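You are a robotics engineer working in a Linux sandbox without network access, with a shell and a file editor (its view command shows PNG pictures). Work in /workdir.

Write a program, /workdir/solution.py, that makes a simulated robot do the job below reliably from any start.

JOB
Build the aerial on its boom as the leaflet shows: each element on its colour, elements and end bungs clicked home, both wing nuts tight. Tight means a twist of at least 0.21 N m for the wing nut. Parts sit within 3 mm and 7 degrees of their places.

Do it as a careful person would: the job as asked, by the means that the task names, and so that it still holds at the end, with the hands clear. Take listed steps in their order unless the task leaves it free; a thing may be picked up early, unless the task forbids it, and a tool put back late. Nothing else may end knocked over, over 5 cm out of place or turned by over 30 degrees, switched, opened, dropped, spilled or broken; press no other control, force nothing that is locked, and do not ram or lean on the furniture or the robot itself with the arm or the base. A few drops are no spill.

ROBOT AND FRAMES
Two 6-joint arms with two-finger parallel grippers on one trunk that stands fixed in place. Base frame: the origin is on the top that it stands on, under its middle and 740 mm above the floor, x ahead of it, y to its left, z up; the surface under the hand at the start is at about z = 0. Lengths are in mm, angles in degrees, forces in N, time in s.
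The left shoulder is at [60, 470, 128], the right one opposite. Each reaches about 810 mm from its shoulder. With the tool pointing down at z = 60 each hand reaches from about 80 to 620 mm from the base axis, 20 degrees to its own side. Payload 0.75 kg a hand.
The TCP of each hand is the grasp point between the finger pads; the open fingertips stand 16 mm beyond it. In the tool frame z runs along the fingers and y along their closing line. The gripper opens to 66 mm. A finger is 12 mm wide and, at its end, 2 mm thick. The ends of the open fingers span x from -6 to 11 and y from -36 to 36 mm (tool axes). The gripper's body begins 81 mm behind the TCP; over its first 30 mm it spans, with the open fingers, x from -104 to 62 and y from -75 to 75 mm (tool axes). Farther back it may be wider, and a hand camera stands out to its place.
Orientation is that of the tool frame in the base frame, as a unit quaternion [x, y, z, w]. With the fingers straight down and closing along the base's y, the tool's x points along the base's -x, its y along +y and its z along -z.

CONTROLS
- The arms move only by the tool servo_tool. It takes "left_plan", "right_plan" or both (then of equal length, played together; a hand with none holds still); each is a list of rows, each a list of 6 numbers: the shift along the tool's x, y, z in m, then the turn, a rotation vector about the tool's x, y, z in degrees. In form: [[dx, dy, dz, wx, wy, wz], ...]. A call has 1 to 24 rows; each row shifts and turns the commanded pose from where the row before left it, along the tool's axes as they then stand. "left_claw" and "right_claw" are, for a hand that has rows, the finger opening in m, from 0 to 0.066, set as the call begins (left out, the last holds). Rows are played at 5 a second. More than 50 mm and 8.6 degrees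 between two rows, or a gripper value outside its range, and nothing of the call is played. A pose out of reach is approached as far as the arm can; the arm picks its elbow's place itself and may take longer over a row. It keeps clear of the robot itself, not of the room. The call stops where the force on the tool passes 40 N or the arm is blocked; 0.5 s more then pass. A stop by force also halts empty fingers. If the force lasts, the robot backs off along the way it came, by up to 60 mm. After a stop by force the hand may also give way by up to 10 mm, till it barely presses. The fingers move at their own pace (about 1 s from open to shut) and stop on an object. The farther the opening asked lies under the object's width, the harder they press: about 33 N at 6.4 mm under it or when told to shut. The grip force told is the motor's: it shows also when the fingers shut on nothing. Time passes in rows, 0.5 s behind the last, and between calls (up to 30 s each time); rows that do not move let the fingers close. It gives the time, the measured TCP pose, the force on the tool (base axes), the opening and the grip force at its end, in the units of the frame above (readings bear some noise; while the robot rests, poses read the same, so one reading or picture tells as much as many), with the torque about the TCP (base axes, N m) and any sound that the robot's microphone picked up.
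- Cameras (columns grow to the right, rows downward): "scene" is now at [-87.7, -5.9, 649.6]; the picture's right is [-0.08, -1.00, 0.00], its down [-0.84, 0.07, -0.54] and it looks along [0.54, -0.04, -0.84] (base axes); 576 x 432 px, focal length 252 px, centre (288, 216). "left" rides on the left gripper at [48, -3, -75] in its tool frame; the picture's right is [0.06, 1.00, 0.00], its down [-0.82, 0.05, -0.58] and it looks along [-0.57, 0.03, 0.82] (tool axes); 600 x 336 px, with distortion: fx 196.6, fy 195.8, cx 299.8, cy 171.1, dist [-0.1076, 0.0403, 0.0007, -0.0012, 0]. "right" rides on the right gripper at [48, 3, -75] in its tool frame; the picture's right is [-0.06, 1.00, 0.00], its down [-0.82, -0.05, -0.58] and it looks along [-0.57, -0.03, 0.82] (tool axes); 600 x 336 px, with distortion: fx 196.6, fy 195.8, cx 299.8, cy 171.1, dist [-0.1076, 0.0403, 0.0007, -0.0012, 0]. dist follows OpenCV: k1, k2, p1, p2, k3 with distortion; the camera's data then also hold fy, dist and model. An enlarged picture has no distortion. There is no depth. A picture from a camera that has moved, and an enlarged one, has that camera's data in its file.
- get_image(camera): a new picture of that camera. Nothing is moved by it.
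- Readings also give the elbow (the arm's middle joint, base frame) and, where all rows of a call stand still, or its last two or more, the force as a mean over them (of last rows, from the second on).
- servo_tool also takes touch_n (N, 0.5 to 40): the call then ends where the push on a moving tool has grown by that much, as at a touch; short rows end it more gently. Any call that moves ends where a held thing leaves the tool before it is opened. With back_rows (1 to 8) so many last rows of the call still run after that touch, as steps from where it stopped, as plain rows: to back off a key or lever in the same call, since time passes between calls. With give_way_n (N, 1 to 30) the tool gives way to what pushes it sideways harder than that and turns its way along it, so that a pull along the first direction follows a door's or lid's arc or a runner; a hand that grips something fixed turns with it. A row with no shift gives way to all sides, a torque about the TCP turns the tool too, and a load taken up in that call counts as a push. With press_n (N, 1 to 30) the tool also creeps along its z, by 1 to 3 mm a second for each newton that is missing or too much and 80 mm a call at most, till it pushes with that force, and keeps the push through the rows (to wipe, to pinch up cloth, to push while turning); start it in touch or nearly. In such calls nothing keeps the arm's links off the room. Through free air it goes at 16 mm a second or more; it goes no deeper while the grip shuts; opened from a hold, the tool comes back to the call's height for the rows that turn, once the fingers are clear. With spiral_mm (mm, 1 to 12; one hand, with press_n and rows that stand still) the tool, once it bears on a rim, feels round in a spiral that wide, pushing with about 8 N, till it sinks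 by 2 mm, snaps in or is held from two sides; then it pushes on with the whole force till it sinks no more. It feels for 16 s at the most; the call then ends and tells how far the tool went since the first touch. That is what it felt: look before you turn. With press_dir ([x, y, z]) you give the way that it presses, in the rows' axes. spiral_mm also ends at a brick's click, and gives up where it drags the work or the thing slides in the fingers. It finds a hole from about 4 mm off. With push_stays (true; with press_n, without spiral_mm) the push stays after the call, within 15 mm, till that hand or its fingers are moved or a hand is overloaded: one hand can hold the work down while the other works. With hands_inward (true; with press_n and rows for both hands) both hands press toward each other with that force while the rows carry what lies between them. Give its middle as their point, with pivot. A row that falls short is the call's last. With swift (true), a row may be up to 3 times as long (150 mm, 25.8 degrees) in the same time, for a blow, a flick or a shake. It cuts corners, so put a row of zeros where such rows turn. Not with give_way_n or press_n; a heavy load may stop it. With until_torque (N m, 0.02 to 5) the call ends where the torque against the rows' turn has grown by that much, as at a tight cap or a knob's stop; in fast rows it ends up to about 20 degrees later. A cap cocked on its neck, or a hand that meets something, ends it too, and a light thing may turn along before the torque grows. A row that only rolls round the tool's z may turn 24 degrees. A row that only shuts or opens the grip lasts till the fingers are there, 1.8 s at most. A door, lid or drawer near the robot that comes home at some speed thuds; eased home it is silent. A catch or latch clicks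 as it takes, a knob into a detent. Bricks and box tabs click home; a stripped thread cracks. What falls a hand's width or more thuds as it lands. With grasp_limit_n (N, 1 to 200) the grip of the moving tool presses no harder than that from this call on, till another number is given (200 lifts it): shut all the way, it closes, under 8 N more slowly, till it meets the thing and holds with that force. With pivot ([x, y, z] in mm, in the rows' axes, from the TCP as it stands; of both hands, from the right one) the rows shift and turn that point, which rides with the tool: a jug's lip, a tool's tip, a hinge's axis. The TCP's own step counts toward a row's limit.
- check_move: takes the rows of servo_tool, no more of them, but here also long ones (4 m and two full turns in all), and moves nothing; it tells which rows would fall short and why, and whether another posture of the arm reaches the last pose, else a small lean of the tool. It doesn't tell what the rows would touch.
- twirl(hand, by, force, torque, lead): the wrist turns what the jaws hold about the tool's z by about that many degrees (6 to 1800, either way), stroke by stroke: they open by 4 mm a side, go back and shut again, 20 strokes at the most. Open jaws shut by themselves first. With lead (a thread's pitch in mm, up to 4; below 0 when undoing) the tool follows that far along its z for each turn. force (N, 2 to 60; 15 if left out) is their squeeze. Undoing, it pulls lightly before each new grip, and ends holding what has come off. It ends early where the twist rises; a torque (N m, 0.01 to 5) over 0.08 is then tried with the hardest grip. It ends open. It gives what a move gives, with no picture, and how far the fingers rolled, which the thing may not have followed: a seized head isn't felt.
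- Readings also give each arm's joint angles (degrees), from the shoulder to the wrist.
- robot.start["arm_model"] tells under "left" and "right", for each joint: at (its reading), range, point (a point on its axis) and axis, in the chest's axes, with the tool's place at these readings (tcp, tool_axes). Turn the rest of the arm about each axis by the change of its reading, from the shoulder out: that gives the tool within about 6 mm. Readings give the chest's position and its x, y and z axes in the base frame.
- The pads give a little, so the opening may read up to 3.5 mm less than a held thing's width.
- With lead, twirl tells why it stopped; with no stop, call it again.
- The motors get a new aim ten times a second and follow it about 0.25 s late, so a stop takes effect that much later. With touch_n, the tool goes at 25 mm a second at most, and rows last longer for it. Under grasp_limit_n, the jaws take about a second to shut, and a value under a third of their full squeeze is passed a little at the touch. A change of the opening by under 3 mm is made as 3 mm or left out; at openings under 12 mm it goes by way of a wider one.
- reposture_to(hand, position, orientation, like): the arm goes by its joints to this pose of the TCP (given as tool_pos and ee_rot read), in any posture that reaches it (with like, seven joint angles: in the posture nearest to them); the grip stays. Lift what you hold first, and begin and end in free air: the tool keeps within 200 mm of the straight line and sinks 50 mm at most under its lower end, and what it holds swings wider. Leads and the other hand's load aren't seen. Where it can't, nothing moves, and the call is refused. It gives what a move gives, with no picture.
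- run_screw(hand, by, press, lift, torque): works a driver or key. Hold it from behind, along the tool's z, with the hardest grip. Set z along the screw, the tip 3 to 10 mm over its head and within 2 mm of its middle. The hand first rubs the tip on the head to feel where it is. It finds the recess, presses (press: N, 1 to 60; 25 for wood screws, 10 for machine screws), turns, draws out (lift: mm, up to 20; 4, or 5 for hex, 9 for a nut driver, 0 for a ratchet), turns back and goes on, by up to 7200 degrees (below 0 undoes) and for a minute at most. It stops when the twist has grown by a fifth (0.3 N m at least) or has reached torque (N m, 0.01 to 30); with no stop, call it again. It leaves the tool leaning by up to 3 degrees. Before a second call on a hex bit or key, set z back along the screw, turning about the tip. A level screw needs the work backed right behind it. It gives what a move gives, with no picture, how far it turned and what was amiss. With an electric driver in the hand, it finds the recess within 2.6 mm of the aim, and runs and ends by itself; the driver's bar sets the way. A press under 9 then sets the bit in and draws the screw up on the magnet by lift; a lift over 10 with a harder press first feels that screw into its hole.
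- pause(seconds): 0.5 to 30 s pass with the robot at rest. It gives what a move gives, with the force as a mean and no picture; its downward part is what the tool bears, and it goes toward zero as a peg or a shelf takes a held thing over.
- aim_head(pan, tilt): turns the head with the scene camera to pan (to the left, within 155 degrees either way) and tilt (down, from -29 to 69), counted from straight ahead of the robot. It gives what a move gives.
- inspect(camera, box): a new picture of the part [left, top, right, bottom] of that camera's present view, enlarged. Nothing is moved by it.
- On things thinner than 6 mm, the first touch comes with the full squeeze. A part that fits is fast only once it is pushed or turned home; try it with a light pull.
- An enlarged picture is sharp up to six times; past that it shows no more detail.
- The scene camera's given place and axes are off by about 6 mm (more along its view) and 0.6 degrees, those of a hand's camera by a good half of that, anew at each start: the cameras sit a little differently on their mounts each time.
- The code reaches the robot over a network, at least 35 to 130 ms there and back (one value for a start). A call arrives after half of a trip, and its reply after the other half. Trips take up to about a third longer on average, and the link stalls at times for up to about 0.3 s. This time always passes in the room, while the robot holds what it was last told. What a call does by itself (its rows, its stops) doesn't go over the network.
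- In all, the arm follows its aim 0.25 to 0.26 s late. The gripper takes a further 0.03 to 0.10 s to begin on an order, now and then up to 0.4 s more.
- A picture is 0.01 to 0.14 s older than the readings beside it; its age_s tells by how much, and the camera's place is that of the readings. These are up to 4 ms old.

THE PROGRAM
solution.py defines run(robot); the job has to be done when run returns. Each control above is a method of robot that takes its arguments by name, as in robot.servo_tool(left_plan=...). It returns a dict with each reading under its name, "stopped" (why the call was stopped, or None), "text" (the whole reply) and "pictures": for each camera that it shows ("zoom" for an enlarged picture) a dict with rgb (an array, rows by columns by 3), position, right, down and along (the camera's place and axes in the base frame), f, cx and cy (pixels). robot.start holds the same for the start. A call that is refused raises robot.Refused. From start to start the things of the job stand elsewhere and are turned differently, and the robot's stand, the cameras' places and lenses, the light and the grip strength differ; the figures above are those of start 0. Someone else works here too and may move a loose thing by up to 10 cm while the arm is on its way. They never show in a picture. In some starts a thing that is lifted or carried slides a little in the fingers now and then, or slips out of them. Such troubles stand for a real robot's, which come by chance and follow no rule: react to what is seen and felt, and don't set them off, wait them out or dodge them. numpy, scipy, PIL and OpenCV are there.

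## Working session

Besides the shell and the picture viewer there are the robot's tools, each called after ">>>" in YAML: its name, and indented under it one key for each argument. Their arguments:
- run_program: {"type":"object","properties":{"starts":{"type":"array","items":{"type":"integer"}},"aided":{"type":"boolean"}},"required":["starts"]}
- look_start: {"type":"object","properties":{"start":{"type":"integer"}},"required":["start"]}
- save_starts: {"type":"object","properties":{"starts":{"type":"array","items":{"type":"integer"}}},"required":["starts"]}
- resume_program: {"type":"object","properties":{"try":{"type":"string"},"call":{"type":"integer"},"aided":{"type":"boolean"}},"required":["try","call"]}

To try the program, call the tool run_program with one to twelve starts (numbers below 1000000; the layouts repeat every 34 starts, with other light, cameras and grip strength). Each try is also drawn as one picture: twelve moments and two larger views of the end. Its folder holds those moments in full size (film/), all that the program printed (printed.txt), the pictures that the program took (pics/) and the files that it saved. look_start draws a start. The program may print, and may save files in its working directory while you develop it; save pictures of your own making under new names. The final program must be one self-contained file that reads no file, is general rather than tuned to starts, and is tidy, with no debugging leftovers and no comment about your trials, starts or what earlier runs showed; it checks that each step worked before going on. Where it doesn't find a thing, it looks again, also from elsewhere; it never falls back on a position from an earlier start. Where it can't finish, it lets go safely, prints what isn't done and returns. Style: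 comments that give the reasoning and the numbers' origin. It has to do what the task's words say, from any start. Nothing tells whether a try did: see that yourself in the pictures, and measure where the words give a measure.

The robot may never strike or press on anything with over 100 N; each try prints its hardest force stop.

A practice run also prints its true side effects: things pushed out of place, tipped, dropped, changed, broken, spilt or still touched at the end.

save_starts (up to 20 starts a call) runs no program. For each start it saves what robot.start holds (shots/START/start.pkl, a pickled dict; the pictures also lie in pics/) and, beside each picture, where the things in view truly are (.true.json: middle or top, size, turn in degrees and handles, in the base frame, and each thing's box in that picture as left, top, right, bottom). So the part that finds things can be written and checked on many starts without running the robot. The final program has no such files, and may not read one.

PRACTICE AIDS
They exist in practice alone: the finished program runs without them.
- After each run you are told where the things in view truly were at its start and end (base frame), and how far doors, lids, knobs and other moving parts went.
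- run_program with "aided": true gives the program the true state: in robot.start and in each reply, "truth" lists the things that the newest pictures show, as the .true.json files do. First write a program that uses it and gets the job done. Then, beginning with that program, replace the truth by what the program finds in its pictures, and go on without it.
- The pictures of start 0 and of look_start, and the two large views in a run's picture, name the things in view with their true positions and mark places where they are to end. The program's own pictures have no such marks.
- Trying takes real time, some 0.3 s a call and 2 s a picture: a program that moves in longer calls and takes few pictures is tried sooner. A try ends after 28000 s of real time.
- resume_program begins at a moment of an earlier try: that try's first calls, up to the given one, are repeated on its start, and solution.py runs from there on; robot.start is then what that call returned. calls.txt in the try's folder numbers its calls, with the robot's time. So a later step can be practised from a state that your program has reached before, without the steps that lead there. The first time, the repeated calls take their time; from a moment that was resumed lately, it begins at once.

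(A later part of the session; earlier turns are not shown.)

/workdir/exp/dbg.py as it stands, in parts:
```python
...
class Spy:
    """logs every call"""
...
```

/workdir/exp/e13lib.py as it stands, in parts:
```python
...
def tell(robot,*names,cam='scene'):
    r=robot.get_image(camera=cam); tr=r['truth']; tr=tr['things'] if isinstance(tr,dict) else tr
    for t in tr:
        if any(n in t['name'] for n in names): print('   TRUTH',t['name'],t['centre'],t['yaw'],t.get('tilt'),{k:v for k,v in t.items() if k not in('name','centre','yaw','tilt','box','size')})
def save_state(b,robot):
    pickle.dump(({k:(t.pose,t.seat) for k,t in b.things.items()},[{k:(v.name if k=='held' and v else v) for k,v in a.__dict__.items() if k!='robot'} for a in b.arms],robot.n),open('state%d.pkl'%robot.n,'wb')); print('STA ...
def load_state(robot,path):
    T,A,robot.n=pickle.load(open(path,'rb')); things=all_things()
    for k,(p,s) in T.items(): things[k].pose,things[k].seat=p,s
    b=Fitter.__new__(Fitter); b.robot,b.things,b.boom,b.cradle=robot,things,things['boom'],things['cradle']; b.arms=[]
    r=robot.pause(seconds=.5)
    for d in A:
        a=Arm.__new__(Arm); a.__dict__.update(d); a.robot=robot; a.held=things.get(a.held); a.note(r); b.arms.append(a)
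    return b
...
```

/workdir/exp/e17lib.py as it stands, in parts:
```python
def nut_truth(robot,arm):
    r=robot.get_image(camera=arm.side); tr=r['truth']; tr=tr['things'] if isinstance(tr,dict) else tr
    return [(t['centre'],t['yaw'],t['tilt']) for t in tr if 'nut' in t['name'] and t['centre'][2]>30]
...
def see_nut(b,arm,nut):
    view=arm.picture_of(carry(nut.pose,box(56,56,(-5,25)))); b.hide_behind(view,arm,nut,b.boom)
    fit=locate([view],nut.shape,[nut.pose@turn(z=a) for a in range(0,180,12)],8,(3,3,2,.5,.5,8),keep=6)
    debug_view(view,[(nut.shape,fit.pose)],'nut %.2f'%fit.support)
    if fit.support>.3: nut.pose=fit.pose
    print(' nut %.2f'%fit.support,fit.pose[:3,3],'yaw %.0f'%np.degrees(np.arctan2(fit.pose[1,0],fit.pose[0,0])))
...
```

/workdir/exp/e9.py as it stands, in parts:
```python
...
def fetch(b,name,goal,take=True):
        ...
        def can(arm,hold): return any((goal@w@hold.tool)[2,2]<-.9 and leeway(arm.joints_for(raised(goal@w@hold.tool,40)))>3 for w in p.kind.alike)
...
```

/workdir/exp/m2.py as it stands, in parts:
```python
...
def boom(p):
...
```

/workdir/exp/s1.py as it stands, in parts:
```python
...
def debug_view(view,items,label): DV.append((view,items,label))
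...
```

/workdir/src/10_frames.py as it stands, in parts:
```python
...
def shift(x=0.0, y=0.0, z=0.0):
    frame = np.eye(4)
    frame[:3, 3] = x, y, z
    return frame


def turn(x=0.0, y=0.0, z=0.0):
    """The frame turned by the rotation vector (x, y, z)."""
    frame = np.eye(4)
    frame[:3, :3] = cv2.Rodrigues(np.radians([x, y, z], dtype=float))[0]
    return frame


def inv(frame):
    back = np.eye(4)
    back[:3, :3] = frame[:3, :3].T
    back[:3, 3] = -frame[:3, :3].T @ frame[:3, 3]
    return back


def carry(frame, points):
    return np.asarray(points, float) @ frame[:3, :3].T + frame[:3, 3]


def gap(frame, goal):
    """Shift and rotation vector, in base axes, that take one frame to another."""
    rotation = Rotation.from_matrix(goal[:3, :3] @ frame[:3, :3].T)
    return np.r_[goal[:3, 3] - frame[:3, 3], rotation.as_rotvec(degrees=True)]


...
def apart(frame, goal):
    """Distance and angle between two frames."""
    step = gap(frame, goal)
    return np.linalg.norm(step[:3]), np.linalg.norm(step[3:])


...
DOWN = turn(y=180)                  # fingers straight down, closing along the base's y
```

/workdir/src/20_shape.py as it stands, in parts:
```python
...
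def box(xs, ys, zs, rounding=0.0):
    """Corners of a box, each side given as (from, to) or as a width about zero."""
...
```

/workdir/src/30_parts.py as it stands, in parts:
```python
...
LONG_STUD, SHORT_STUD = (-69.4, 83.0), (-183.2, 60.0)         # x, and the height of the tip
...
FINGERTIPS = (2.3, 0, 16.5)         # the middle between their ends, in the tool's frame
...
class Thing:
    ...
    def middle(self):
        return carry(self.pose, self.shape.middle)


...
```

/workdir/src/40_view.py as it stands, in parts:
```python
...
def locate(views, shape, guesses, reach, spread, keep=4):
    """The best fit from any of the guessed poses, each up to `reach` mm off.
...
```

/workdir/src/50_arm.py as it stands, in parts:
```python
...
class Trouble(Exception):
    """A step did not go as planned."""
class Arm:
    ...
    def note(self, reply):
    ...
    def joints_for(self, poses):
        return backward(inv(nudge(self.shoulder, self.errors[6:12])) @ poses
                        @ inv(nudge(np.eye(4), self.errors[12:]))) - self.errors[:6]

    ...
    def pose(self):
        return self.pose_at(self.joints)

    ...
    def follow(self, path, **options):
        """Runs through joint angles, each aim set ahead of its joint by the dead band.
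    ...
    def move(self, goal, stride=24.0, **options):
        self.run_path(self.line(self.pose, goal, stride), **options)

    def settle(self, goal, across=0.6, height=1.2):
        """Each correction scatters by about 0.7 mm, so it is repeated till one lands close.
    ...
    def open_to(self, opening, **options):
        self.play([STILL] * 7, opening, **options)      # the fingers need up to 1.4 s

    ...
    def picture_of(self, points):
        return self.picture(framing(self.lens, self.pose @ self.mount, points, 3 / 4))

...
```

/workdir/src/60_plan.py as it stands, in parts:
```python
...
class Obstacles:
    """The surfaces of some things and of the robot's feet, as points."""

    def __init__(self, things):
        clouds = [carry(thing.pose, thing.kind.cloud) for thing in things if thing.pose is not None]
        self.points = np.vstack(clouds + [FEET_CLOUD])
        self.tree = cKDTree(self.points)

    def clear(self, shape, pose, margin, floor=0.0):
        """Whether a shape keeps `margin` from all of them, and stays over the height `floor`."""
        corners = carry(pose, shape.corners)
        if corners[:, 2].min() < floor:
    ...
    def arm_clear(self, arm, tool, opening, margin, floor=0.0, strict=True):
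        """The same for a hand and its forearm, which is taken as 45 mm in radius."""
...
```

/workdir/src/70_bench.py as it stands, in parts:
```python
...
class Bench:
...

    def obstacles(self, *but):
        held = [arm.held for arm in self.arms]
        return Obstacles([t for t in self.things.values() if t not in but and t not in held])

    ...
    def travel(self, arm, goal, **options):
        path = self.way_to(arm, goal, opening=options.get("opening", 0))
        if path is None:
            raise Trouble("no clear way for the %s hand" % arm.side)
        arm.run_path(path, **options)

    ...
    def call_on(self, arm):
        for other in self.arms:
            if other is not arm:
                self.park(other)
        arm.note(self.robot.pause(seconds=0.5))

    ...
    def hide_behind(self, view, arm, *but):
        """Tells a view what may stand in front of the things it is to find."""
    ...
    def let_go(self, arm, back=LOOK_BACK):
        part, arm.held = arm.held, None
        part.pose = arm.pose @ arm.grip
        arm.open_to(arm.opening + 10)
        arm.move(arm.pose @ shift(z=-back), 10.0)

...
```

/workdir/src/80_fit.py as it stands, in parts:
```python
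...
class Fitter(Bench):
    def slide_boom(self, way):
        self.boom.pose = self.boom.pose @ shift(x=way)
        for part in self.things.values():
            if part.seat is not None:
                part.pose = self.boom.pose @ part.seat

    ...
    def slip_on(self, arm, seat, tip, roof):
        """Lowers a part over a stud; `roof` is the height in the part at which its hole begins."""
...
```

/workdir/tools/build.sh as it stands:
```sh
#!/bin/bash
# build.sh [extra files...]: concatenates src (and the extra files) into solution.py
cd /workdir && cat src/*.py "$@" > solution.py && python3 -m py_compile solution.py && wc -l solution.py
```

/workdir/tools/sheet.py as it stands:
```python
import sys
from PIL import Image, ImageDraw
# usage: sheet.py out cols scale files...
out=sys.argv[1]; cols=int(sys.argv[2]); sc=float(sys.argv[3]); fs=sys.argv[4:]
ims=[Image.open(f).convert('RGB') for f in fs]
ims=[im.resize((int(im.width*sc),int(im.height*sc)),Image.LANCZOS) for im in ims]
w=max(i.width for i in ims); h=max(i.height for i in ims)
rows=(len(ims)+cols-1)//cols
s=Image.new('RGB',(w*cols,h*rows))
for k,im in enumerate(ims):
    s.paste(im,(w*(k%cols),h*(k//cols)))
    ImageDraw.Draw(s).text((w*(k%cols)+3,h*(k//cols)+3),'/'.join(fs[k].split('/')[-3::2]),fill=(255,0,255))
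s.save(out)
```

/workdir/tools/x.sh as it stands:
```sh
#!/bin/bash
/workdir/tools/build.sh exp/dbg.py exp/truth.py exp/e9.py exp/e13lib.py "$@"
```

```bash
cd /workdir && d=$(ls -d runs/* | tail -1); echo $d; cut -c1-160 $d/printed.txt | head -26
```

```text
runs/033_start19
j6 71.7 [2.31 0.14 4.71] [-0.05, 0.04, 0.26] 20.5 5.6 None None [([378.0, -34.0, 80.0], -148.0, 0)]
j6 76.6 [-0.59 -2.93  2.07] [-0.11, 0.08, 0.02] 18.9 0.6 None stopped in row 7 (right hand): the held thing left the tool; the commanded pose is now the measure
j6 79.8 [-3.42 -4.87 -0.05] [0.11, -0.1, 0.12] 19.8 3.6 None None [([377.0, -35.0, 80.0], -156.0, 1)]
j6 83.4 [1.02 0.16 1.93] [-0.1, 0.0, 0.2] 20.0 4.7 None None [([378.0, -35.0, 80.0], -158.0, 0)]
j6 87.2 [0.85 0.06 2.72] [-0.1, 0.13, 0.31] 20.2 5.1 None None [([378.0, -35.0, 80.0], -162.0, 0)]
j6 91.3 [-0.31 -2.4   1.73] [-0.04, 0.01, 0.28] 20.7 6.2 None None [([378.0, -35.0, 80.0], -165.0, 0)]
j6 95.2 [-0.79 -2.6  -0.18] [0.01, -0.06, 0.3] 20.7 6.3 None None [([378.0, -34.0, 80.0], -169.0, 0)]
j6 99.0 [-0.54 -2.6  -0.31] [-0.03, -0.02, 0.34] 20.7 6.9 None None [([378.0, -34.0, 80.0], -173.0, 0)]
j6 103.0 [-3.3  -5.49 -2.63] [-0.03, 0.04, 0.38] 20.7 7.2 None None [([378.0, -34.0, 80.0], -176.0, 0)]
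j6 108.3 [ 0.22 -1.05  0.16] [-0.04, 0.05, 0.0] 18.6 0.0 None stopped in row 5 (right hand): the held thing left the tool; the commanded pose is now the measure
j6 111.9 [-3.15 -4.72 -1.59] [0.09, -0.08, 0.02] 18.6 0.0 None None [([378.0, -34.0, 80.0], -179.0, 0)]
j6 115.8 [-2.23 -2.99 -1.01] [0.07, -0.04, 0.0] 18.6 0.0 None None [([378.0, -34.0, 79.0], -179.0, 0)]
j6 120.0 [-1.69 -2.18 -0.73] [0.04, 0.01, 0.03] 18.6 0.0 None None [([378.0, -34.0, 79.0], -179.0, 0)]
j6 124.1 [1.21 1.66 0.8 ] [-0.07, 0.08, 0.0] 18.6 0.0 None None [([378.0, -34.0, 79.0], -179.0, 0)]
j6 128.3 [0.37 0.21 0.15] [0.03, 0.0, 0.03] 18.6 0.2 None None [([378.0, -34.0, 79.0], -179.0, 0)]
j6 131.9 [2.02 3.21 1.27] [-0.1, 0.07, 0.0] 18.6 0.1 None None [([378.0, -34.0, 79.0], -179.0, 0)]
j6 136.1 [0.05 0.11 0.06] [0.0, -0.02, 0.03] 18.6 0.1 None None [([378.0, -34.0, 79.0], -179.0, 0)]
j6 139.8 [1.1  1.84 0.82] [-0.07, 0.06, 0.06] 18.6 0.0 None None [([378.0, -34.0, 79.0], -179.0, 0)]
j6 144.0 [0.78 0.93 0.85] [-0.03, 0.08, 0.0] 18.6 0.2 None None [([378.0, -34.0, 79.0], -179.0, 0)]
j6 148.1 [1.46 1.85 0.88] [-0.06, 0.06, 0.0] 18.6 0.0 None None [([378.0, -34.0, 79.0], -179.0, 0)]
j6 152.1 [-1.94 -2.22 -0.86] [0.08, -0.04, 0.03] 18.6 0.1 None None [([378.0, -34.0, 79.0], -179.0, 0)]
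j6 156.1 [-2.34 -3.18 -0.85] [0.09, -0.04, 0.01] 18.6 0.1 None None [([378.0, -34.0, 79.0], -179.0, 0)]
j6 160.1 [2.52 3.22 3.68] [-0.06, 0.1, 0.01] 18.6 0.4 None None [([378.0, -34.0, 79.0], -179.0, 0)]
j6 163.7 [0.92 1.18 0.72] [-0.1, 0.05, 0.04] 18.6 0.0 None None [([378.0, -34.0, 79.0], -179.0, 0)]
time: 1123.2
left_tool_pos: [251.8, 472.7, 296.6]
```

```bash
cd /workdir && grep servo runs/033_start19/log.txt | head -12 | cut -c1-175; ls runs/033_start19/pics | head -14; python3 tools/sheet.py /tmp/a.png 3 0.8 $(ls runs/033_start19/pics/*right.png | sed -n '1p;2p;7p;9p;10p;14p')
```

```text
#535 servo_tool {'right_plan': 7} t=1077 p=[381.  -32.7  94.6] q=[53.  40.6  0.  53.7  1.8 84.9 71.8] F=[2.31 0.14 4.71] T=[-0.05  0.04  0.26] w=20.5 g=6 | 
#537 servo_tool {'right_plan': 7} t=1079 p=[382.5 -33.4  99.3] q=[53.  40.1  0.  53.7  1.7 84.8 76.7] F=[-0.59 -2.93  2.07] T=[-0.11  0.08  0.02] w=18.9 g=1 STOP stopped in ro
#539 servo_tool {'right_plan': 7} t=1081 p=[381.5 -34.3  99.3] q=[53.  40.1  0.  53.7  1.7 85.2 79.8] F=[-3.42 -4.87 -0.05] T=[ 0.11 -0.1   0.12] w=19.8 g=4 | 
#541 servo_tool {'right_plan': 7} t=1083 p=[382.3 -34.3  99.2] q=[52.9 40.1  0.  53.7  1.7 85.1 83.4] F=[1.02 0.16 1.93] T=[-0.1  0.   0.2] w=20.0 g=5 | 
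#543 servo_tool {'right_plan': 7} t=1085 p=[382.6 -34.6  99.2] q=[52.8 40.1  0.  53.7  1.7 85.1 87.2] F=[0.85 0.06 2.72] T=[-0.1   0.13  0.31] w=20.2 g=5 | 
#545 servo_tool {'right_plan': 7} t=1087 p=[382.5 -34.9  99.5] q=[52.8 40.1  0.  53.7  1.7 85.1 91.3] F=[-0.31 -2.4   1.73] T=[-0.04  0.01  0.28] w=20.7 g=6 | 
#547 servo_tool {'right_plan': 7} t=1089 p=[382.5 -35.   99.5] q=[52.8 40.1  0.  53.7  1.7 85.2 95.2] F=[-0.79 -2.6  -0.18] T=[ 0.01 -0.06  0.3 ] w=20.7 g=6 | 
#549 servo_tool {'right_plan': 7} t=1091 p=[382.4 -35.2  99.5] q=[52.8 40.1  0.  53.7  1.7 85.2 99. ] F=[-0.54 -2.6  -0.31] T=[-0.03 -0.02  0.34] w=20.7 g=7 | 
#551 servo_tool {'right_plan': 7} t=1093 p=[382.3 -35.7  99.2] q=[ 52.9  40.1   0.   53.7   1.6  85.4 103. ] F=[-3.3  -5.49 -2.63] T=[-0.03  0.04  0.38] w=20.7 g=7 | 
#553 servo_tool {'right_plan': 7} t=1095 p=[384.  -34.2  99.8] q=[ 52.7  40.2   0.   53.6   1.8  85.  108.3] F=[ 0.22 -1.05  0.16] T=[-0.04  0.05  0.  ] w=18.6 g=0 STOP stoppe
#555 servo_tool {'right_plan': 7} t=1097 p=[383.4 -34.7 100.6] q=[ 52.7  40.2   0.   53.4   1.9  85.3 111.9] F=[-3.15 -4.72 -1.59] T=[ 0.09 -0.08  0.02] w=18.6 g=0 | 
#557 servo_tool {'right_plan': 7} t=1099 p=[383.6 -34.4 100.8] q=[ 52.7  40.2   0.   53.4   1.9  85.3 115.8] F=[-2.23 -2.99 -1.01] T=[ 0.07 -0.04  0.  ] w=18.6 g=0 | 
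610_right.json
610_right.png
612_right.json
612_right.png
614_right.json
614_right.png
616_right.json
616_right.png
618_right.json
618_right.png
620_right.json
620_right.png
622_right.json
622_right.png
```

View /tmp/a.png

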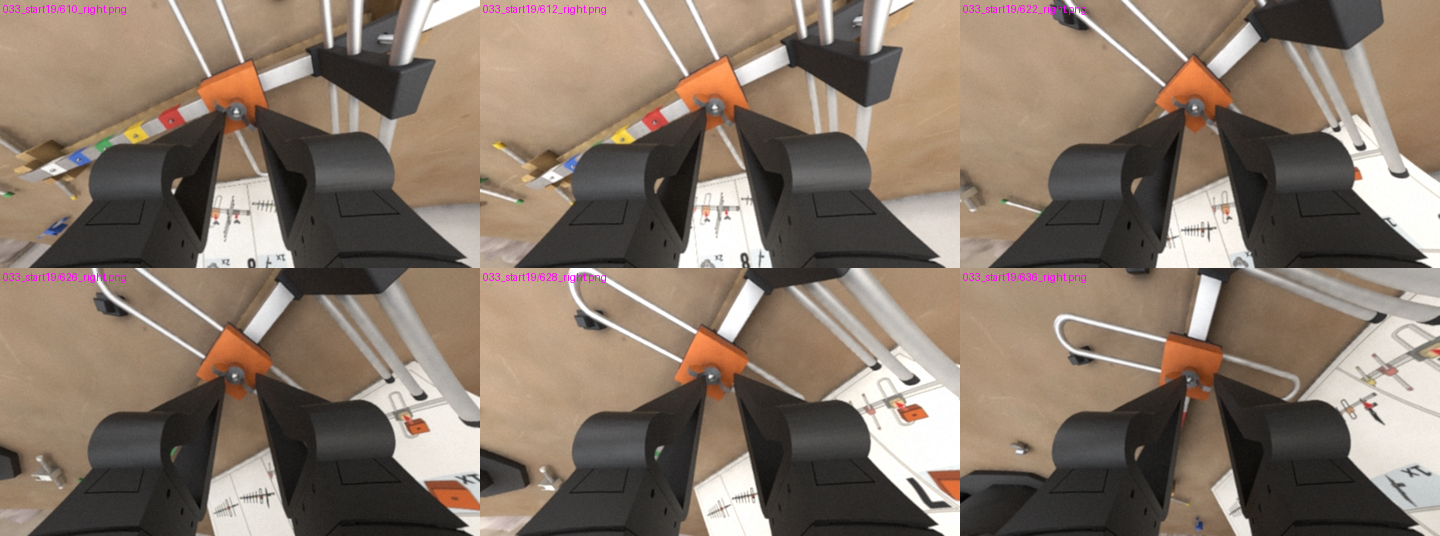

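```bash
cd /workdir
cat > exp/e18.py <<'E'
def run(robot):
    robot=Spy(robot); b=load_state(robot,'/workdir/runs/032_start19/state533.pkl'); arm=b.arms[1]; nut=b.things['first nut']
    def say(w): print(w,'j6 %.1f'%arm.joints[5],'tips',carry(arm.pose,FINGERTIPS)-nut.pose[:3,3],arm.force,arm.reply['right_torque'],arm.opening,arm.reply.get('heard'),(arm.reply['stopped'] or '')[30:60],nut_truth(robot,arm))
    def at(roll,up=0): return shift(*nut.pose[:3,3]+(0,0,up))@DOWN@turn(z=roll)@inv(shift(*FINGERTIPS))
    def roll(a,z,up=0,step=6,**o):
        return arm.follow([arm.joints_for(at(r,up)) for r in np.linspace(a,z,int(abs(z-a)/step)+2)[1:]],**o)
    zero=-arm.joints_for(at(0))[5]; now=zero+arm.joints[5]; say('start')
    roll(now,now-25,7); say('back')
    arm.move(at(now-25,30)); see_nut(b,arm,nut)
    for up in (18,16,14,12,10):
        arm.move(at(now-25,up)); arm.settle(at(now-25,up),.6,.6); roll(now-25,now+6,up,1.5,until_torque=.1); say(up)
        roll(zero+arm.joints[5],now-25,up)
    arm.move(at(now-25,30)); see_nut(b,arm,nut)
    wing=(inv(at(0))@nut.pose)[:2,0]; a=np.degrees(np.arctan2(wing[1],wing[0])); a=(a-(zero-120))%180+zero-120
    roll(now-25,a,30,opening=26); arm.move(at(a,3)); arm.settle(at(a,3)); arm.open_to(0); say('shut')
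    for k in range(26):
        roll(zero+arm.joints[5],zero+arm.joints[5]+6,3,3); arm.note(robot.pause(seconds=.5)); say(k)
E
tools/x.sh exp/e17lib.py exp/e18.py
```

```text
1749 solution.py
```

>>> resume_program:
  try: "032_start19"
  call: 547
  aided: true

```text
start 19: the program ran to its end; ended at 1232 s after 131 calls; force stops 0; side effects: aerial nut0 is still touched; picture: runs/034_start19/film.png
truly, at the start (base frame, mm): loop dipole middle [464.0, 400.0, 9.0], turned 64.0 degrees; brass matching block middle [253.0, -204.0, 9.0], turned 33.0 degrees; orange rain cover middle [307.0, 139.0, 11.0], turned -49.0 degrees; three-rod reflector middle [291.0, 240.0, 42.0], turned 87.0 degrees; red element middle [376.0, -643.0, 9.0], turned 6.0 degrees; yellow element middle [382.0, -389.0, 9.0], turned 64.0 degrees; green element middle [332.0, -478.0, 9.0], turned -98.0 degrees; blue element middle [531.0, -588.0, 9.0], turned -165.0 degrees; white element middle [205.0, -473.0, 9.0], turned 15.0 degrees; wing nut middle [437.0, -275.0, 7.0], turned -111.0 degrees; wing nut middle [120.0, -277.0, 7.0], turned -94.0 degrees; black end bung middle [315.0, 29.0, 12.0], turned -74.0 degrees; black end bung middle [259.0, -69.0, 12.0], turned -64.0 degrees; aerial boom middle [378.0, -110.0, 56.0], turned -90.0 degrees; leaflet middle [623.0, -141.0, 133.0], turned -100.0 degrees
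truly, at the end (base frame, mm): loop dipole middle [377.0, -36.0, 46.0], turned 89.0 degrees; orange rain cover middle [376.0, -35.0, 61.0], turned 0.0 degrees; three-rod reflector middle [376.0, 63.0, 79.0], turned -90.0 degrees; yellow element middle [382.0, -389.0, 9.0], turned 64.0 degrees; green element middle [332.0, -478.0, 9.0], turned -98.0 degrees; white element middle [205.0, -473.0, 9.0], turned 15.0 degrees; wing nut middle [375.0, -35.0, 81.0], turned 101.0 degrees; wing nut middle [120.0, -277.0, 7.0], turned -94.0 degrees; black end bung middle [315.0, 29.0, 12.0], turned -74.0 degrees; black end bung middle [259.0, -69.0, 12.0], turned -64.0 degrees; aerial boom middle [377.0, -103.0, 57.0], turned -90.0 degrees; leaflet middle [623.0, -141.0, 133.0], turned -100.0 degrees; electric cross screwdriver middle [368.0, 769.0, 159.0], turned 0.0 degrees; way bar (green end pushed in: it drives in; red: o middle [368.0, 764.0, 108.0], slid to 5.0 (shut -5.0, open 5.0); electric cross screwdriver shaft middle [368.0, 770.0, 55.0], turned to -0.0 degrees (shut 0.0, open 360.0); tool block middle [368.0, 770.0, 35.0], turned 0.0 degrees
truly, parts that move: way bar (green end pushed in: it drives in; red: o slides from -5 (shut) to 5 (open) mm: 5 at the start, 5 to 5 on the way, 5 at the end; electric cross screwdriver shaft turns from 0 (shut) to 360 (open) degrees: -0 at the start, -0 to -0 on the way, -0 at the end
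.12] 11.7 None  [([378.0, -34.0, 80.0], -156.0, 0)]
6 j6 62.9 tips [-0.05  0.42  2.49] [3.89 1.8  0.4 ] [-0.12, -0.03, 0.18] 12.0 None  [([377.0, -34.0, 80.0], -159.0, 0)]
7 j6 68.5 tips [-0.4   0.53  2.47] [ 3.11  2.02 -0.75] [-0.11, -0.07, 0.17] 12.2 None  [([377.0, -34.0, 80.0], -164.0, 0)]
8 j6 74.1 tips [-0.43  0.37  2.78] [ 4.04  3.32 -1.  ] [-0.17, -0.09, 0.22] 12.2 None  [([377.0, -34.0, 80.0], -169.0, 1)]
9 j6 80.2 tips [-0.7  -0.14  2.81] [-0.36 -2.13 -4.31] [0.08, -0.14, 0.22] 12.2 None  [([377.0, -35.0, 80.0], -174.0, 1)]
10 j6 85.4 tips [-0.71 -0.34  3.77] [-1.23 -3.12 -4.19] [0.15, -0.19, 0.3] 12.2 None  [([377.0, -35.0, 81.0], -180.0, 1)]
11 j6 91.3 tips [-0.39 -0.36  3.48] [ 0.74 -0.98 -2.35] [-0.06, 0.0, 0.29] 12.2 None  [([377.0, -35.0, 80.0], 175.0, 1)]
12 j6 96.9 tips [-0.01  0.67  2.88] [2.2  0.89 1.42] [-0.19, 0.15, 0.38] 12.4 None  [([377.0, -34.0, 80.0], 170.0, 1)]
13 j6 102.4 tips [-0.19  0.67  2.96] [-1.06 -2.19 -3.3 ] [0.1, -0.14, 0.34] 12.4 None  [([377.0, -35.0, 80.0], 164.0, 1)]
14 j6 108.0 tips [-0.4   0.09  2.97] [-1.2  -2.77 -3.97] [0.11, -0.14, 0.41] 12.4 None  [([377.0, -35.0, 80.0], 159.0, 1)]
15 j6 113.4 tips [-0.08 -0.09  3.07] [-1.6  -2.58 -4.01] [0.12, -0.13, 0.52] 12.7 None  [([377.0, -35.0, 80.0], 154.0, 1)]
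16 j6 119.5 tips [ 0.04 -0.33  3.67] [-3.15 -4.74 -4.65] [0.12, -0.09, 0.55] 12.7 None  [([377.0, -35.0, 81.0], 148.0, 1)]
17 j6 124.7 tips [0.42 0.69 2.55] [ 2.22  2.26 -1.85] [-0.01, -0.09, 0.6] 12.7 None  [([377.0, -35.0, 80.0], 143.0, 1)]
18 j6 130.5 tips [-0.06  0.89  2.71] [ 3.32  3.31 -0.41] [-0.09, -0.06, 0.69] 12.9 None  [([377.0, -35.0, 80.0], 138.0, 2)]
19 j6 136.1 tips [ 0.39 -0.73  2.75] [ 3.2   2.86 -1.71] [-0.1, -0.1, 0.74] 12.9 None  [([377.0, -36.0, 80.0], 132.0, 1)]
20 j6 141.8 tips [ 0.01 -0.78  3.11] [ 2.7   1.32 -1.82] [-0.03, -0.04, 0.77] 13.1 None  [([377.0, -36.0, 80.0], 127.0, 2)]
21 j6 147.6 tips [ 0.21 -0.72  3.08] [ 2.5   1.24 -1.18] [-0.15, 0.0, 0.81] 13.1 None  [([377.0, -36.0, 80.0], 121.0, 2)]
22 j6 153.6 tips [ 0.31 -0.46  2.88] [ 2.91  0.36 -0.67] [-0.12, 0.02, 0.88] 13.1 None  [([377.0, -36.0, 80.0], 116.0, 2)]
23 j6 159.1 tips [ 0.31 -0.22  2.91] [ 0.98 -1.14 -3.11] [-0.06, -0.03, 0.95] 13.3 None  [([377.0, -36.0, 80.0], 111.0, 2)]
24 j6 165.0 tips [ 0.51 -0.02  2.91] [ 2.62 -0.27 -1.79] [-0.21, -0.05, 1.01] 13.3 None  [([377.0, -35.0, 80.0], 105.0, 2)]
25 j6 171.2 tips [-1.34  0.05  4.02] [ 2.77 -0.21 -1.69] [-0.11, -0.01, 1.04] 14.0 None  [([375.0, -35.0, 81.0], 101.0, 4)]
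```

```bash
cd /workdir && d=$(ls -d runs/* | tail -1); echo $d; cut -c1-170 $d/printed.txt | head -22; grep -o 'EXTRA.*' $d/log.txt | sort | uniq -c
```

```text
runs/034_start19
start j6 68.1 tips [ 1.84 -0.03  4.94] [ 1.32 -0.31  0.83] [-0.04, -0.04, 0.14] 20.2 None  [([378.0, -34.0, 80.0], -145.0, 0)]
back j6 55.9 tips [-0.62  0.64  6.38] [4.  3.3 1.1] [-0.1, 0.08, 0.0] 18.6 None  the held thing left the tool; [([377.0, -34.0, 80.0], -145.0, 1)]
[v1] nut 0.62 [377.45 -33.98  72.61] yaw -145
18 j6 73.9 tips [ 0.52  0.42 16.1 ] [ 0.9  0.7 -1. ] [-0.04, 0.05, 0.04] 18.6 None  [([378.0, -34.0, 80.0], -145.0, 0)]
16 j6 73.8 tips [ 0.   -0.42 17.41] [3.8 5.  0.9] [-0.03, 0.13, 0.0] 18.6 None  [([378.0, -34.0, 80.0], -145.0, 0)]
14 j6 67.9 tips [0.8  0.08 8.92] [2.4 2.1 3.9] [-0.08, 0.06, 0.05] 19.1 None : the torque grew by the amoun [([378.0, -34.0, 80.0], -146.0, 0)]
12 j6 69.3 tips [ 0.98 -0.03 10.22] [2.2 3.  2.9] [-0.1, 0.11, 0.07] 19.1 None : the torque grew by the amoun [([378.0, -34.0, 80.0], -147.0, 0)]
10 j6 67.9 tips [-0.09 -0.62  6.52] [2.1 2.9 2.9] [-0.1, 0.1, 0.04] 19.1 None : the torque grew by the amoun [([378.0, -34.0, 80.0], -147.0, 0)]
[v2] nut 0.59 [377.79 -33.89  72.93] yaw 32
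shut j6 20.9 tips [ 0.79 -0.56  2.35] [3.28 3.1  0.98] [-0.05, -0.01, 0.0] 12.4 None  [([378.0, -34.0, 80.0], -147.0, 0)]
0 j6 27.2 tips [ 0.31 -0.22  2.46] [3.86 3.86 1.54] [-0.08, 0.02, 0.04] 12.2 None  [([377.0, -34.0, 80.0], -147.0, 1)]
1 j6 33.5 tips [-0.51 -0.25  2.41] [4.19 4.84 1.51] [-0.1, 0.0, 0.02] 12.0 None  [([377.0, -34.0, 80.0], -147.0, 1)]
2 j6 39.2 tips [-2.05 -1.19  3.14] [ 0.23 -0.27  0.29] [-0.12, 0.0, -0.05] 11.7 None  [([375.0, -35.0, 80.0], -147.0, 3)]
3 j6 44.8 tips [0.83 0.08 4.53] [ 0.34 -0.76 -0.71] [-0.09, 0.07, 0.05] 11.7 None  [([378.0, -34.0, 82.0], -148.0, 1)]
4 j6 50.9 tips [ 1.28 -0.15  2.38] [1.29 0.28 0.88] [-0.14, 0.08, 0.08] 11.7 None  [([378.0, -34.0, 80.0], -152.0, 0)]
5 j6 56.6 tips [ 1.13 -0.2   2.39] [ 0.96 -2.   -0.58] [-0.11, -0.04, 0.12] 11.7 None  [([378.0, -34.0, 80.0], -156.0, 0)]
6 j6 62.9 tips [-0.05  0.42  2.49] [3.89 1.8  0.4 ] [-0.12, -0.03, 0.18] 12.0 None  [([377.0, -34.0, 80.0], -159.0, 0)]
7 j6 68.5 tips [-0.4   0.53  2.47] [ 3.11  2.02 -0.75] [-0.11, -0.07, 0.17] 12.2 None  [([377.0, -34.0, 80.0], -164.0, 0)]
8 j6 74.1 tips [-0.43  0.37  2.78] [ 4.04  3.32 -1.  ] [-0.17, -0.09, 0.22] 12.2 None  [([377.0, -34.0, 80.0], -169.0, 1)]
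9 j6 80.2 tips [-0.7  -0.14  2.81] [-0.36 -2.13 -4.31] [0.08, -0.14, 0.22] 12.2 None  [([377.0, -35.0, 80.0], -174.0, 1)]
10 j6 85.4 tips [-0.71 -0.34  3.77] [-1.23 -3.12 -4.19] [0.15, -0.19, 0.3] 12.2 None  [([377.0, -35.0, 81.0], -180.0, 1)]
11 j6 91.3 tips [-0.39 -0.36  3.48] [ 0.74 -0.98 -2.35] [-0.06, 0.0, 0.29] 12.2 None  [([377.0, -35.0, 80.0], 175.0, 1)]
     34 EXTRA {'taken': ''} | 
```

```bash
cd /workdir
cat > src/85_nuts.py <<'E'


# ---------------------------------------------------------------------------------------------
# Wing nuts: the fingertips, one each side of the boss, push the wings round like a fork
# ---------------------------------------------------------------------------------------------

FORK = 19.0             # the opening: 2.7 mm clear of the boss on each side
STROKE = 160.0          # the wrist rolls from this far one way to as far the other
# The twist grows by 0.009 N m a degree once the nut is down. The reading holds 0.03 N m of the
# wrist's friction and 0.04 of noise, so twice the 0.21 that is asked leaves no doubt.
SNUG, TIGHT = 0.12, 0.42


class Fork:
    """The poses of a hand that rolls about its fingers, round a nut on its stud.

    Beside the reflector's upright there is no room for that unless the hand leans away."""

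    def __init__(self, arm, nut, lean):
        self.arm, self.nut, self.axis = arm, nut, turn(*lean) @ DOWN
        # The lowest corner of a fingertip, 12.5 mm out, stays 2.5 mm over the nut's foot.
        self.depth = 11 - 2.5 - 12.5 * np.sin(np.radians(np.linalg.norm(lean)))
        self.axis = self.axis @ turn(z=-arm.joints_for(self.pose(0))[5])

    def pose(self, roll, back=0.0):
        """`roll` is the wrist's angle. The hand's axis crosses the nut's at the wings' middle."""
        return (shift(*carry(self.nut.pose, 11 * Z)) @ self.axis @ turn(z=roll)
                @ shift(z=self.depth - back) @ inv(shift(*FINGERTIPS)))

    def fits(self, obstacles):
        return all(obstacles.arm_clear(self.arm, self.pose(roll, back), FORK + 5, 2)
                   for roll in np.linspace(-STROKE, STROKE, 17) for back in (0, 25))

    def entry(self):
        """The first roll at which the fingers come down between the wings."""
        wings = (inv(self.pose(0)) @ self.nut.pose)[:2, 0]
        return (np.degrees(np.arctan2(wings[1], wings[0])) + 10 + STROKE) % 180 - STROKE

    def roll_to(self, end, back=0.0, step=6.0, **options):
        start = self.arm.joints[5]
        rolls = np.linspace(start, end, int(abs(end - start) / step) + 2)[1:]
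        stopped = self.arm.follow([self.arm.joints_for(self.pose(roll, back)) for roll in rolls],
                                  **options)
        if stopped and "force" in stopped:
            raise Trouble(stopped)
        return stopped or ""

    def twist(self):
        reply = self.arm.note(self.arm.robot.pause(seconds=0.5))
        return abs(self.arm.pose[:3, 2] @ reply[self.arm.side + "_torque"])

    def squeeze_tight(self):
        """A loose fork rides up over the wings at 0.3 N m; shut on the boss it does not."""
        self.arm.open_to(0)
        while self.arm.joints[5] < STROKE:
            before = self.arm.joints[5]
            self.roll_to(before + 6, step=3.0)
            print('   twist', self.arm.joints[5].round(), round(self.twist(), 2), self.arm.opening, self.arm.force, gap(self.pose(self.arm.joints[5]), self.arm.pose)) #DBG
            if self.twist() > TIGHT and self.twist() > TIGHT - 0.03:
                return True
            if self.arm.joints[5] < before + 1:
                break
        return False

    def withdraw(self):
        self.arm.open_to(FORK + 4)
        self.roll_to(self.arm.joints[5] - 12)
        self.arm.move(self.pose(self.arm.joints[5], 25), 8.0)


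class Screwer(Fitter):

    def fork_for(self, nut):
        """The most upright fork that has room, by the nearer arm if it can."""
        obstacles = self.obstacles(nut, self.boom, *[part for part in self.things.values()
                                                     if part.name in ("cover", "block", "dipole")])
        obstacles.drop(lambda points: points[:, 2] < nut.pose[2, 3] + 4)
        arms = sorted(self.arms, key=lambda arm: apart(arm.shoulder, nut.pose)[0])
        for lean, arm, bearing in itertools.product((0, 12, 16, 20, 25), arms, (0, 30, -30, 180)):
            about = (self.boom.pose @ turn(z=bearing))[:3, 1]
            fork = Fork(arm, nut, -lean * about)
            if np.isfinite(fork.axis).all() and fork.fits(obstacles):
                print('  fork', arm.side, lean, bearing) #DBG
                return fork
        raise Trouble("no hand has room to turn the %s" % nut.name)

    def see_nut(self, arm, nut):
        """A nut on its stud shows how its wings stand, and where the boom has slid to."""
        view = arm.picture_of(carry(nut.pose, box(56, 56, (-5, 25))))
        self.hide_behind(view, arm, nut, self.boom)
        fit = locate([view], nut.shape, [nut.pose @ turn(z=yaw) for yaw in range(0, 180, 12)], 8,
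                     (3, 3, 2, 0.5, 0.5, 8), keep=6)
        debug_view(view, [(nut.shape, fit.pose)], 'nut %.2f' % fit.support); print('  nut %.2f' % fit.support, carry(inv(self.boom.pose), fit.pose[:3, 3]), 'yaw %.0f' % np.degrees(np.arctan2(fit.pose[1, 0], fit.pose[0, 0]))) #DBG
        if fit.support < 0.3:
            raise Trouble("the %s is not to be seen on its stud" % nut.name)
        self.slide_boom((inv(self.boom.pose) @ fit.pose)[0, 3] - nut.seat[0, 3])
        nut.pose = fit.pose

    def tighten(self, nut):
        """Half a turn a stroke; a nut has about six turns to go."""
        fork = self.fork_for(nut)
        arm = fork.arm
        self.call_on(arm)
        self.travel(arm, fork.pose(0, 45), opening=FORK + 4)
        arm.move(fork.pose(0, 25), 8.0)
        for _ in range(26):
            self.see_nut(arm, nut)
            entry = fork.entry()
            fork.roll_to(entry, 25, 7.5, opening=FORK)
            for back in (25, 0):
                arm.move(fork.pose(entry, back), 6.0)
                arm.settle(fork.pose(entry, back), 1.0, 1.2 + back / 10)
            snug = "torque" in fork.roll_to(min(entry + 235, STROKE), until_torque=SNUG)
            print('  stroke', round(entry), arm.joints[5].round(), snug, gap(fork.pose(arm.joints[5]), arm.pose)) #DBG
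            tight = snug and fork.squeeze_tight()
            fork.withdraw()
            if tight:
                return self.see_nut(arm, nut)
        raise Trouble("the %s does not come tight" % nut.name)
E
python3 - <<'E'
s=open('src/85_nuts.py').read()
s=s.replace('''        obstacles = self.obstacles(nut, self.boom, *[part for part in self.things.values()
                                                     if part.name in ("cover", "block", "dipole")])
        obstacles.drop(lambda points: points[:, 2] < nut.pose[2, 3] + 4)
''','''        obstacles = self.obstacles(nut, self.boom, above=nut.pose[2, 3] + 4)
''')
open('src/85_nuts.py','w').write(s)
s=open('src/60_plan.py').read()
s=s.replace('''    """The surfaces of some things and of the robot's feet, as points."""

    def __init__(self, things):''','''    """The surfaces of some things and of the robot's feet, from a height up, as points."""

    def __init__(self, things, above=-99.0):''').replace('''        self.tree = cKDTree(self.points)''','''        self.points = self.points[self.points[:, 2] > above]
        self.tree = cKDTree(self.points)''')
open('src/60_plan.py','w').write(s)
s=open('src/70_bench.py').read()
s=s.replace('''    def obstacles(self, *but):
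        held = [arm.held for arm in self.arms]
        return Obstacles([t for t in self.things.values() if t not in but and t not in held])''','''    def obstacles(self, *but, **options):
        but += tuple(arm.held for arm in self.arms)
        return Obstacles([thing for thing in self.things.values() if thing not in but], **options)''')
open('src/70_bench.py','w').write(s)
s=open('exp/e13lib.py').read().replace('Fitter.__new__(Fitter)','Screwer.__new__(Screwer)')
open('exp/e13lib.py','w').write(s)
E
cat > exp/e19.py <<'E'
def run(robot):
    robot=Spy(robot); b=load_state(robot,'/workdir/runs/024_start19/state270.pkl')
    b.things['reflector'].seat[2,3]=36; b.slide_boom(0)
    p=b.things['second nut']; seat=shift(SHORT_STUD[0],0,53)
    arm,hold=fetch(b,p.name,b.boom.pose@seat)
    local=max((seat@w for w in p.kind.alike),key=lambda s:(s@inv(arm.grip))[0,0])
    b.slip_on(arm,local,60,0); b.let_go(arm,25); p.seat=local; save_state(b,robot); tell(robot,'nut','boom',cam=arm.side)
    b.tighten(p); tell(robot,'nut','boom','refl',cam=arm.side)
E
tools/x.sh exp/e19.py
```

```text
1830 solution.py
```

>>> resume_program:
  try: "024_start19"
  call: 270
  aided: true

```text
start 19: the program crashed; ended at 635 s after 44 calls; force stops 0; side effects: aerial nut1 is still touched; picture: runs/035_start19/film.png
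truly, at the start (base frame, mm): loop dipole middle [464.0, 400.0, 9.0], turned 64.0 degrees; brass matching block middle [253.0, -204.0, 9.0], turned 33.0 degrees; orange rain cover middle [307.0, 139.0, 11.0], turned -49.0 degrees; three-rod reflector middle [291.0, 240.0, 42.0], turned 87.0 degrees; red element middle [376.0, -643.0, 9.0], turned 6.0 degrees; yellow element middle [382.0, -389.0, 9.0], turned 64.0 degrees; green element middle [332.0, -478.0, 9.0], turned -98.0 degrees; blue element middle [531.0, -588.0, 9.0], turned -165.0 degrees; white element middle [205.0, -473.0, 9.0], turned 15.0 degrees; wing nut middle [437.0, -275.0, 7.0], turned -111.0 degrees; wing nut middle [120.0, -277.0, 7.0], turned -94.0 degrees; black end bung middle [315.0, 29.0, 12.0], turned -74.0 degrees; black end bung middle [259.0, -69.0, 12.0], turned -64.0 degrees; aerial boom middle [378.0, -110.0, 56.0], turned -90.0 degrees; leaflet middle [623.0, -141.0, 133.0], turned -100.0 degrees
truly, at the end (base frame, mm): loop dipole middle [377.0, -41.0, 45.0], turned 90.0 degrees; orange rain cover middle [376.0, -42.0, 60.0], turned 0.0 degrees; three-rod reflector middle [377.0, 57.0, 78.0], turned -89.0 degrees; red element middle [376.0, -643.0, 9.0], turned 6.0 degrees; yellow element middle [382.0, -389.0, 9.0], turned 64.0 degrees; green element middle [332.0, -478.0, 9.0], turned -98.0 degrees; blue element middle [531.0, -588.0, 9.0], turned -165.0 degrees; white element middle [205.0, -473.0, 9.0], turned 15.0 degrees; wing nut middle [437.0, -275.0, 7.0], turned -111.0 degrees; wing nut middle [160.0, -105.0, 83.0], turned 120.0 degrees; black end bung middle [315.0, 29.0, 12.0], turned -74.0 degrees; black end bung middle [259.0, -69.0, 12.0], turned -64.0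 degrees; aerial boom middle [377.0, -110.0, 56.0], turned -90.0 degrees
second nut right 19 move [ 140. -110.]
[v1]  spot second nut 0.61 [-2.81  1.73  1.74 -0.49  0.43 -0.12]
[v2]  spot second nut 0.64 [-0.34  0.48  0.3   0.15  0.18  0.06]
  closed 7.1 8.2 [-0.79 -0.63 -1.15 -0.15 -0.02 -0.15]
  grip second nut 0.66 0.69 [-0.94 -0.47  0.2   0.66  1.12  1.47] [-0.96 -0.67 -0.03  1.03  0.78  0.89] 7.1
[v3]  grip second nut 0.64 0.63 [ 0.28 -0.18  0.48  0.05  1.23  1.01] [ 0.23 -0.42  0.39 -0.25  1.05  0.07] 6.9
[v4][v5]  spot second nut 0.62 [ 1.21 -0.6   2.86  0.41  0.36  0.02]
second nut left 0 mount mount
[v6]  spot second nut 0.6 [ 0.41 -4.03  0.4   0.16  0.52 -0.35]
[v7]  spot second nut 0.68 [ 0.29 -0.47  1.36 -0.65  0.01  0.21]
  closed 12.4 13.6 [ 0.22 -0.61  0.73 -0.23 -0.05 -0.  ]
  grip second nut 0.63 0.64 [-0.75  0.08  0.69 -0.13  0.04 -0.01] [-0.76  0.12  0.71 -0.27  0.08 -0.04] 12.4
[v8]Traceback (most recent call last):
  File "<frozen runpy>", line 203, in _run_module_as_main
  File "<frozen runpy>", line 88, in _run_code
  File "solution.py", line 1829, in run
    b.slip_on(arm,local,60,0); b.let_go(arm,25); p.seat=local; save_state(b,robot); tell(robot,'nut','boom',cam=arm.side)
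    ~~~~~~~~~^^^^^^^^^^^^^^^^
  File "solution.py", line 1535, in slip_on
    place = self.peck(arm, self.sight(arm, seat, tip), tip - roof - seat[2, 3], 4)
                           ~~~~~~~~~~^^^^^^^^^^^^^^^^
  File "solution.py", line 1495, in sight
    self.travel(arm, shift(*aside) @ tool)
    ~~~~~~~~~~~^^^^^^^^^^^^^^^^^^^^^^^^^^^
  File "solution.py", line 1266, in travel
    raise Trouble("no clear way for the %s hand" % arm.side)
<run_path>.Trouble: no clear way for the left hand
```

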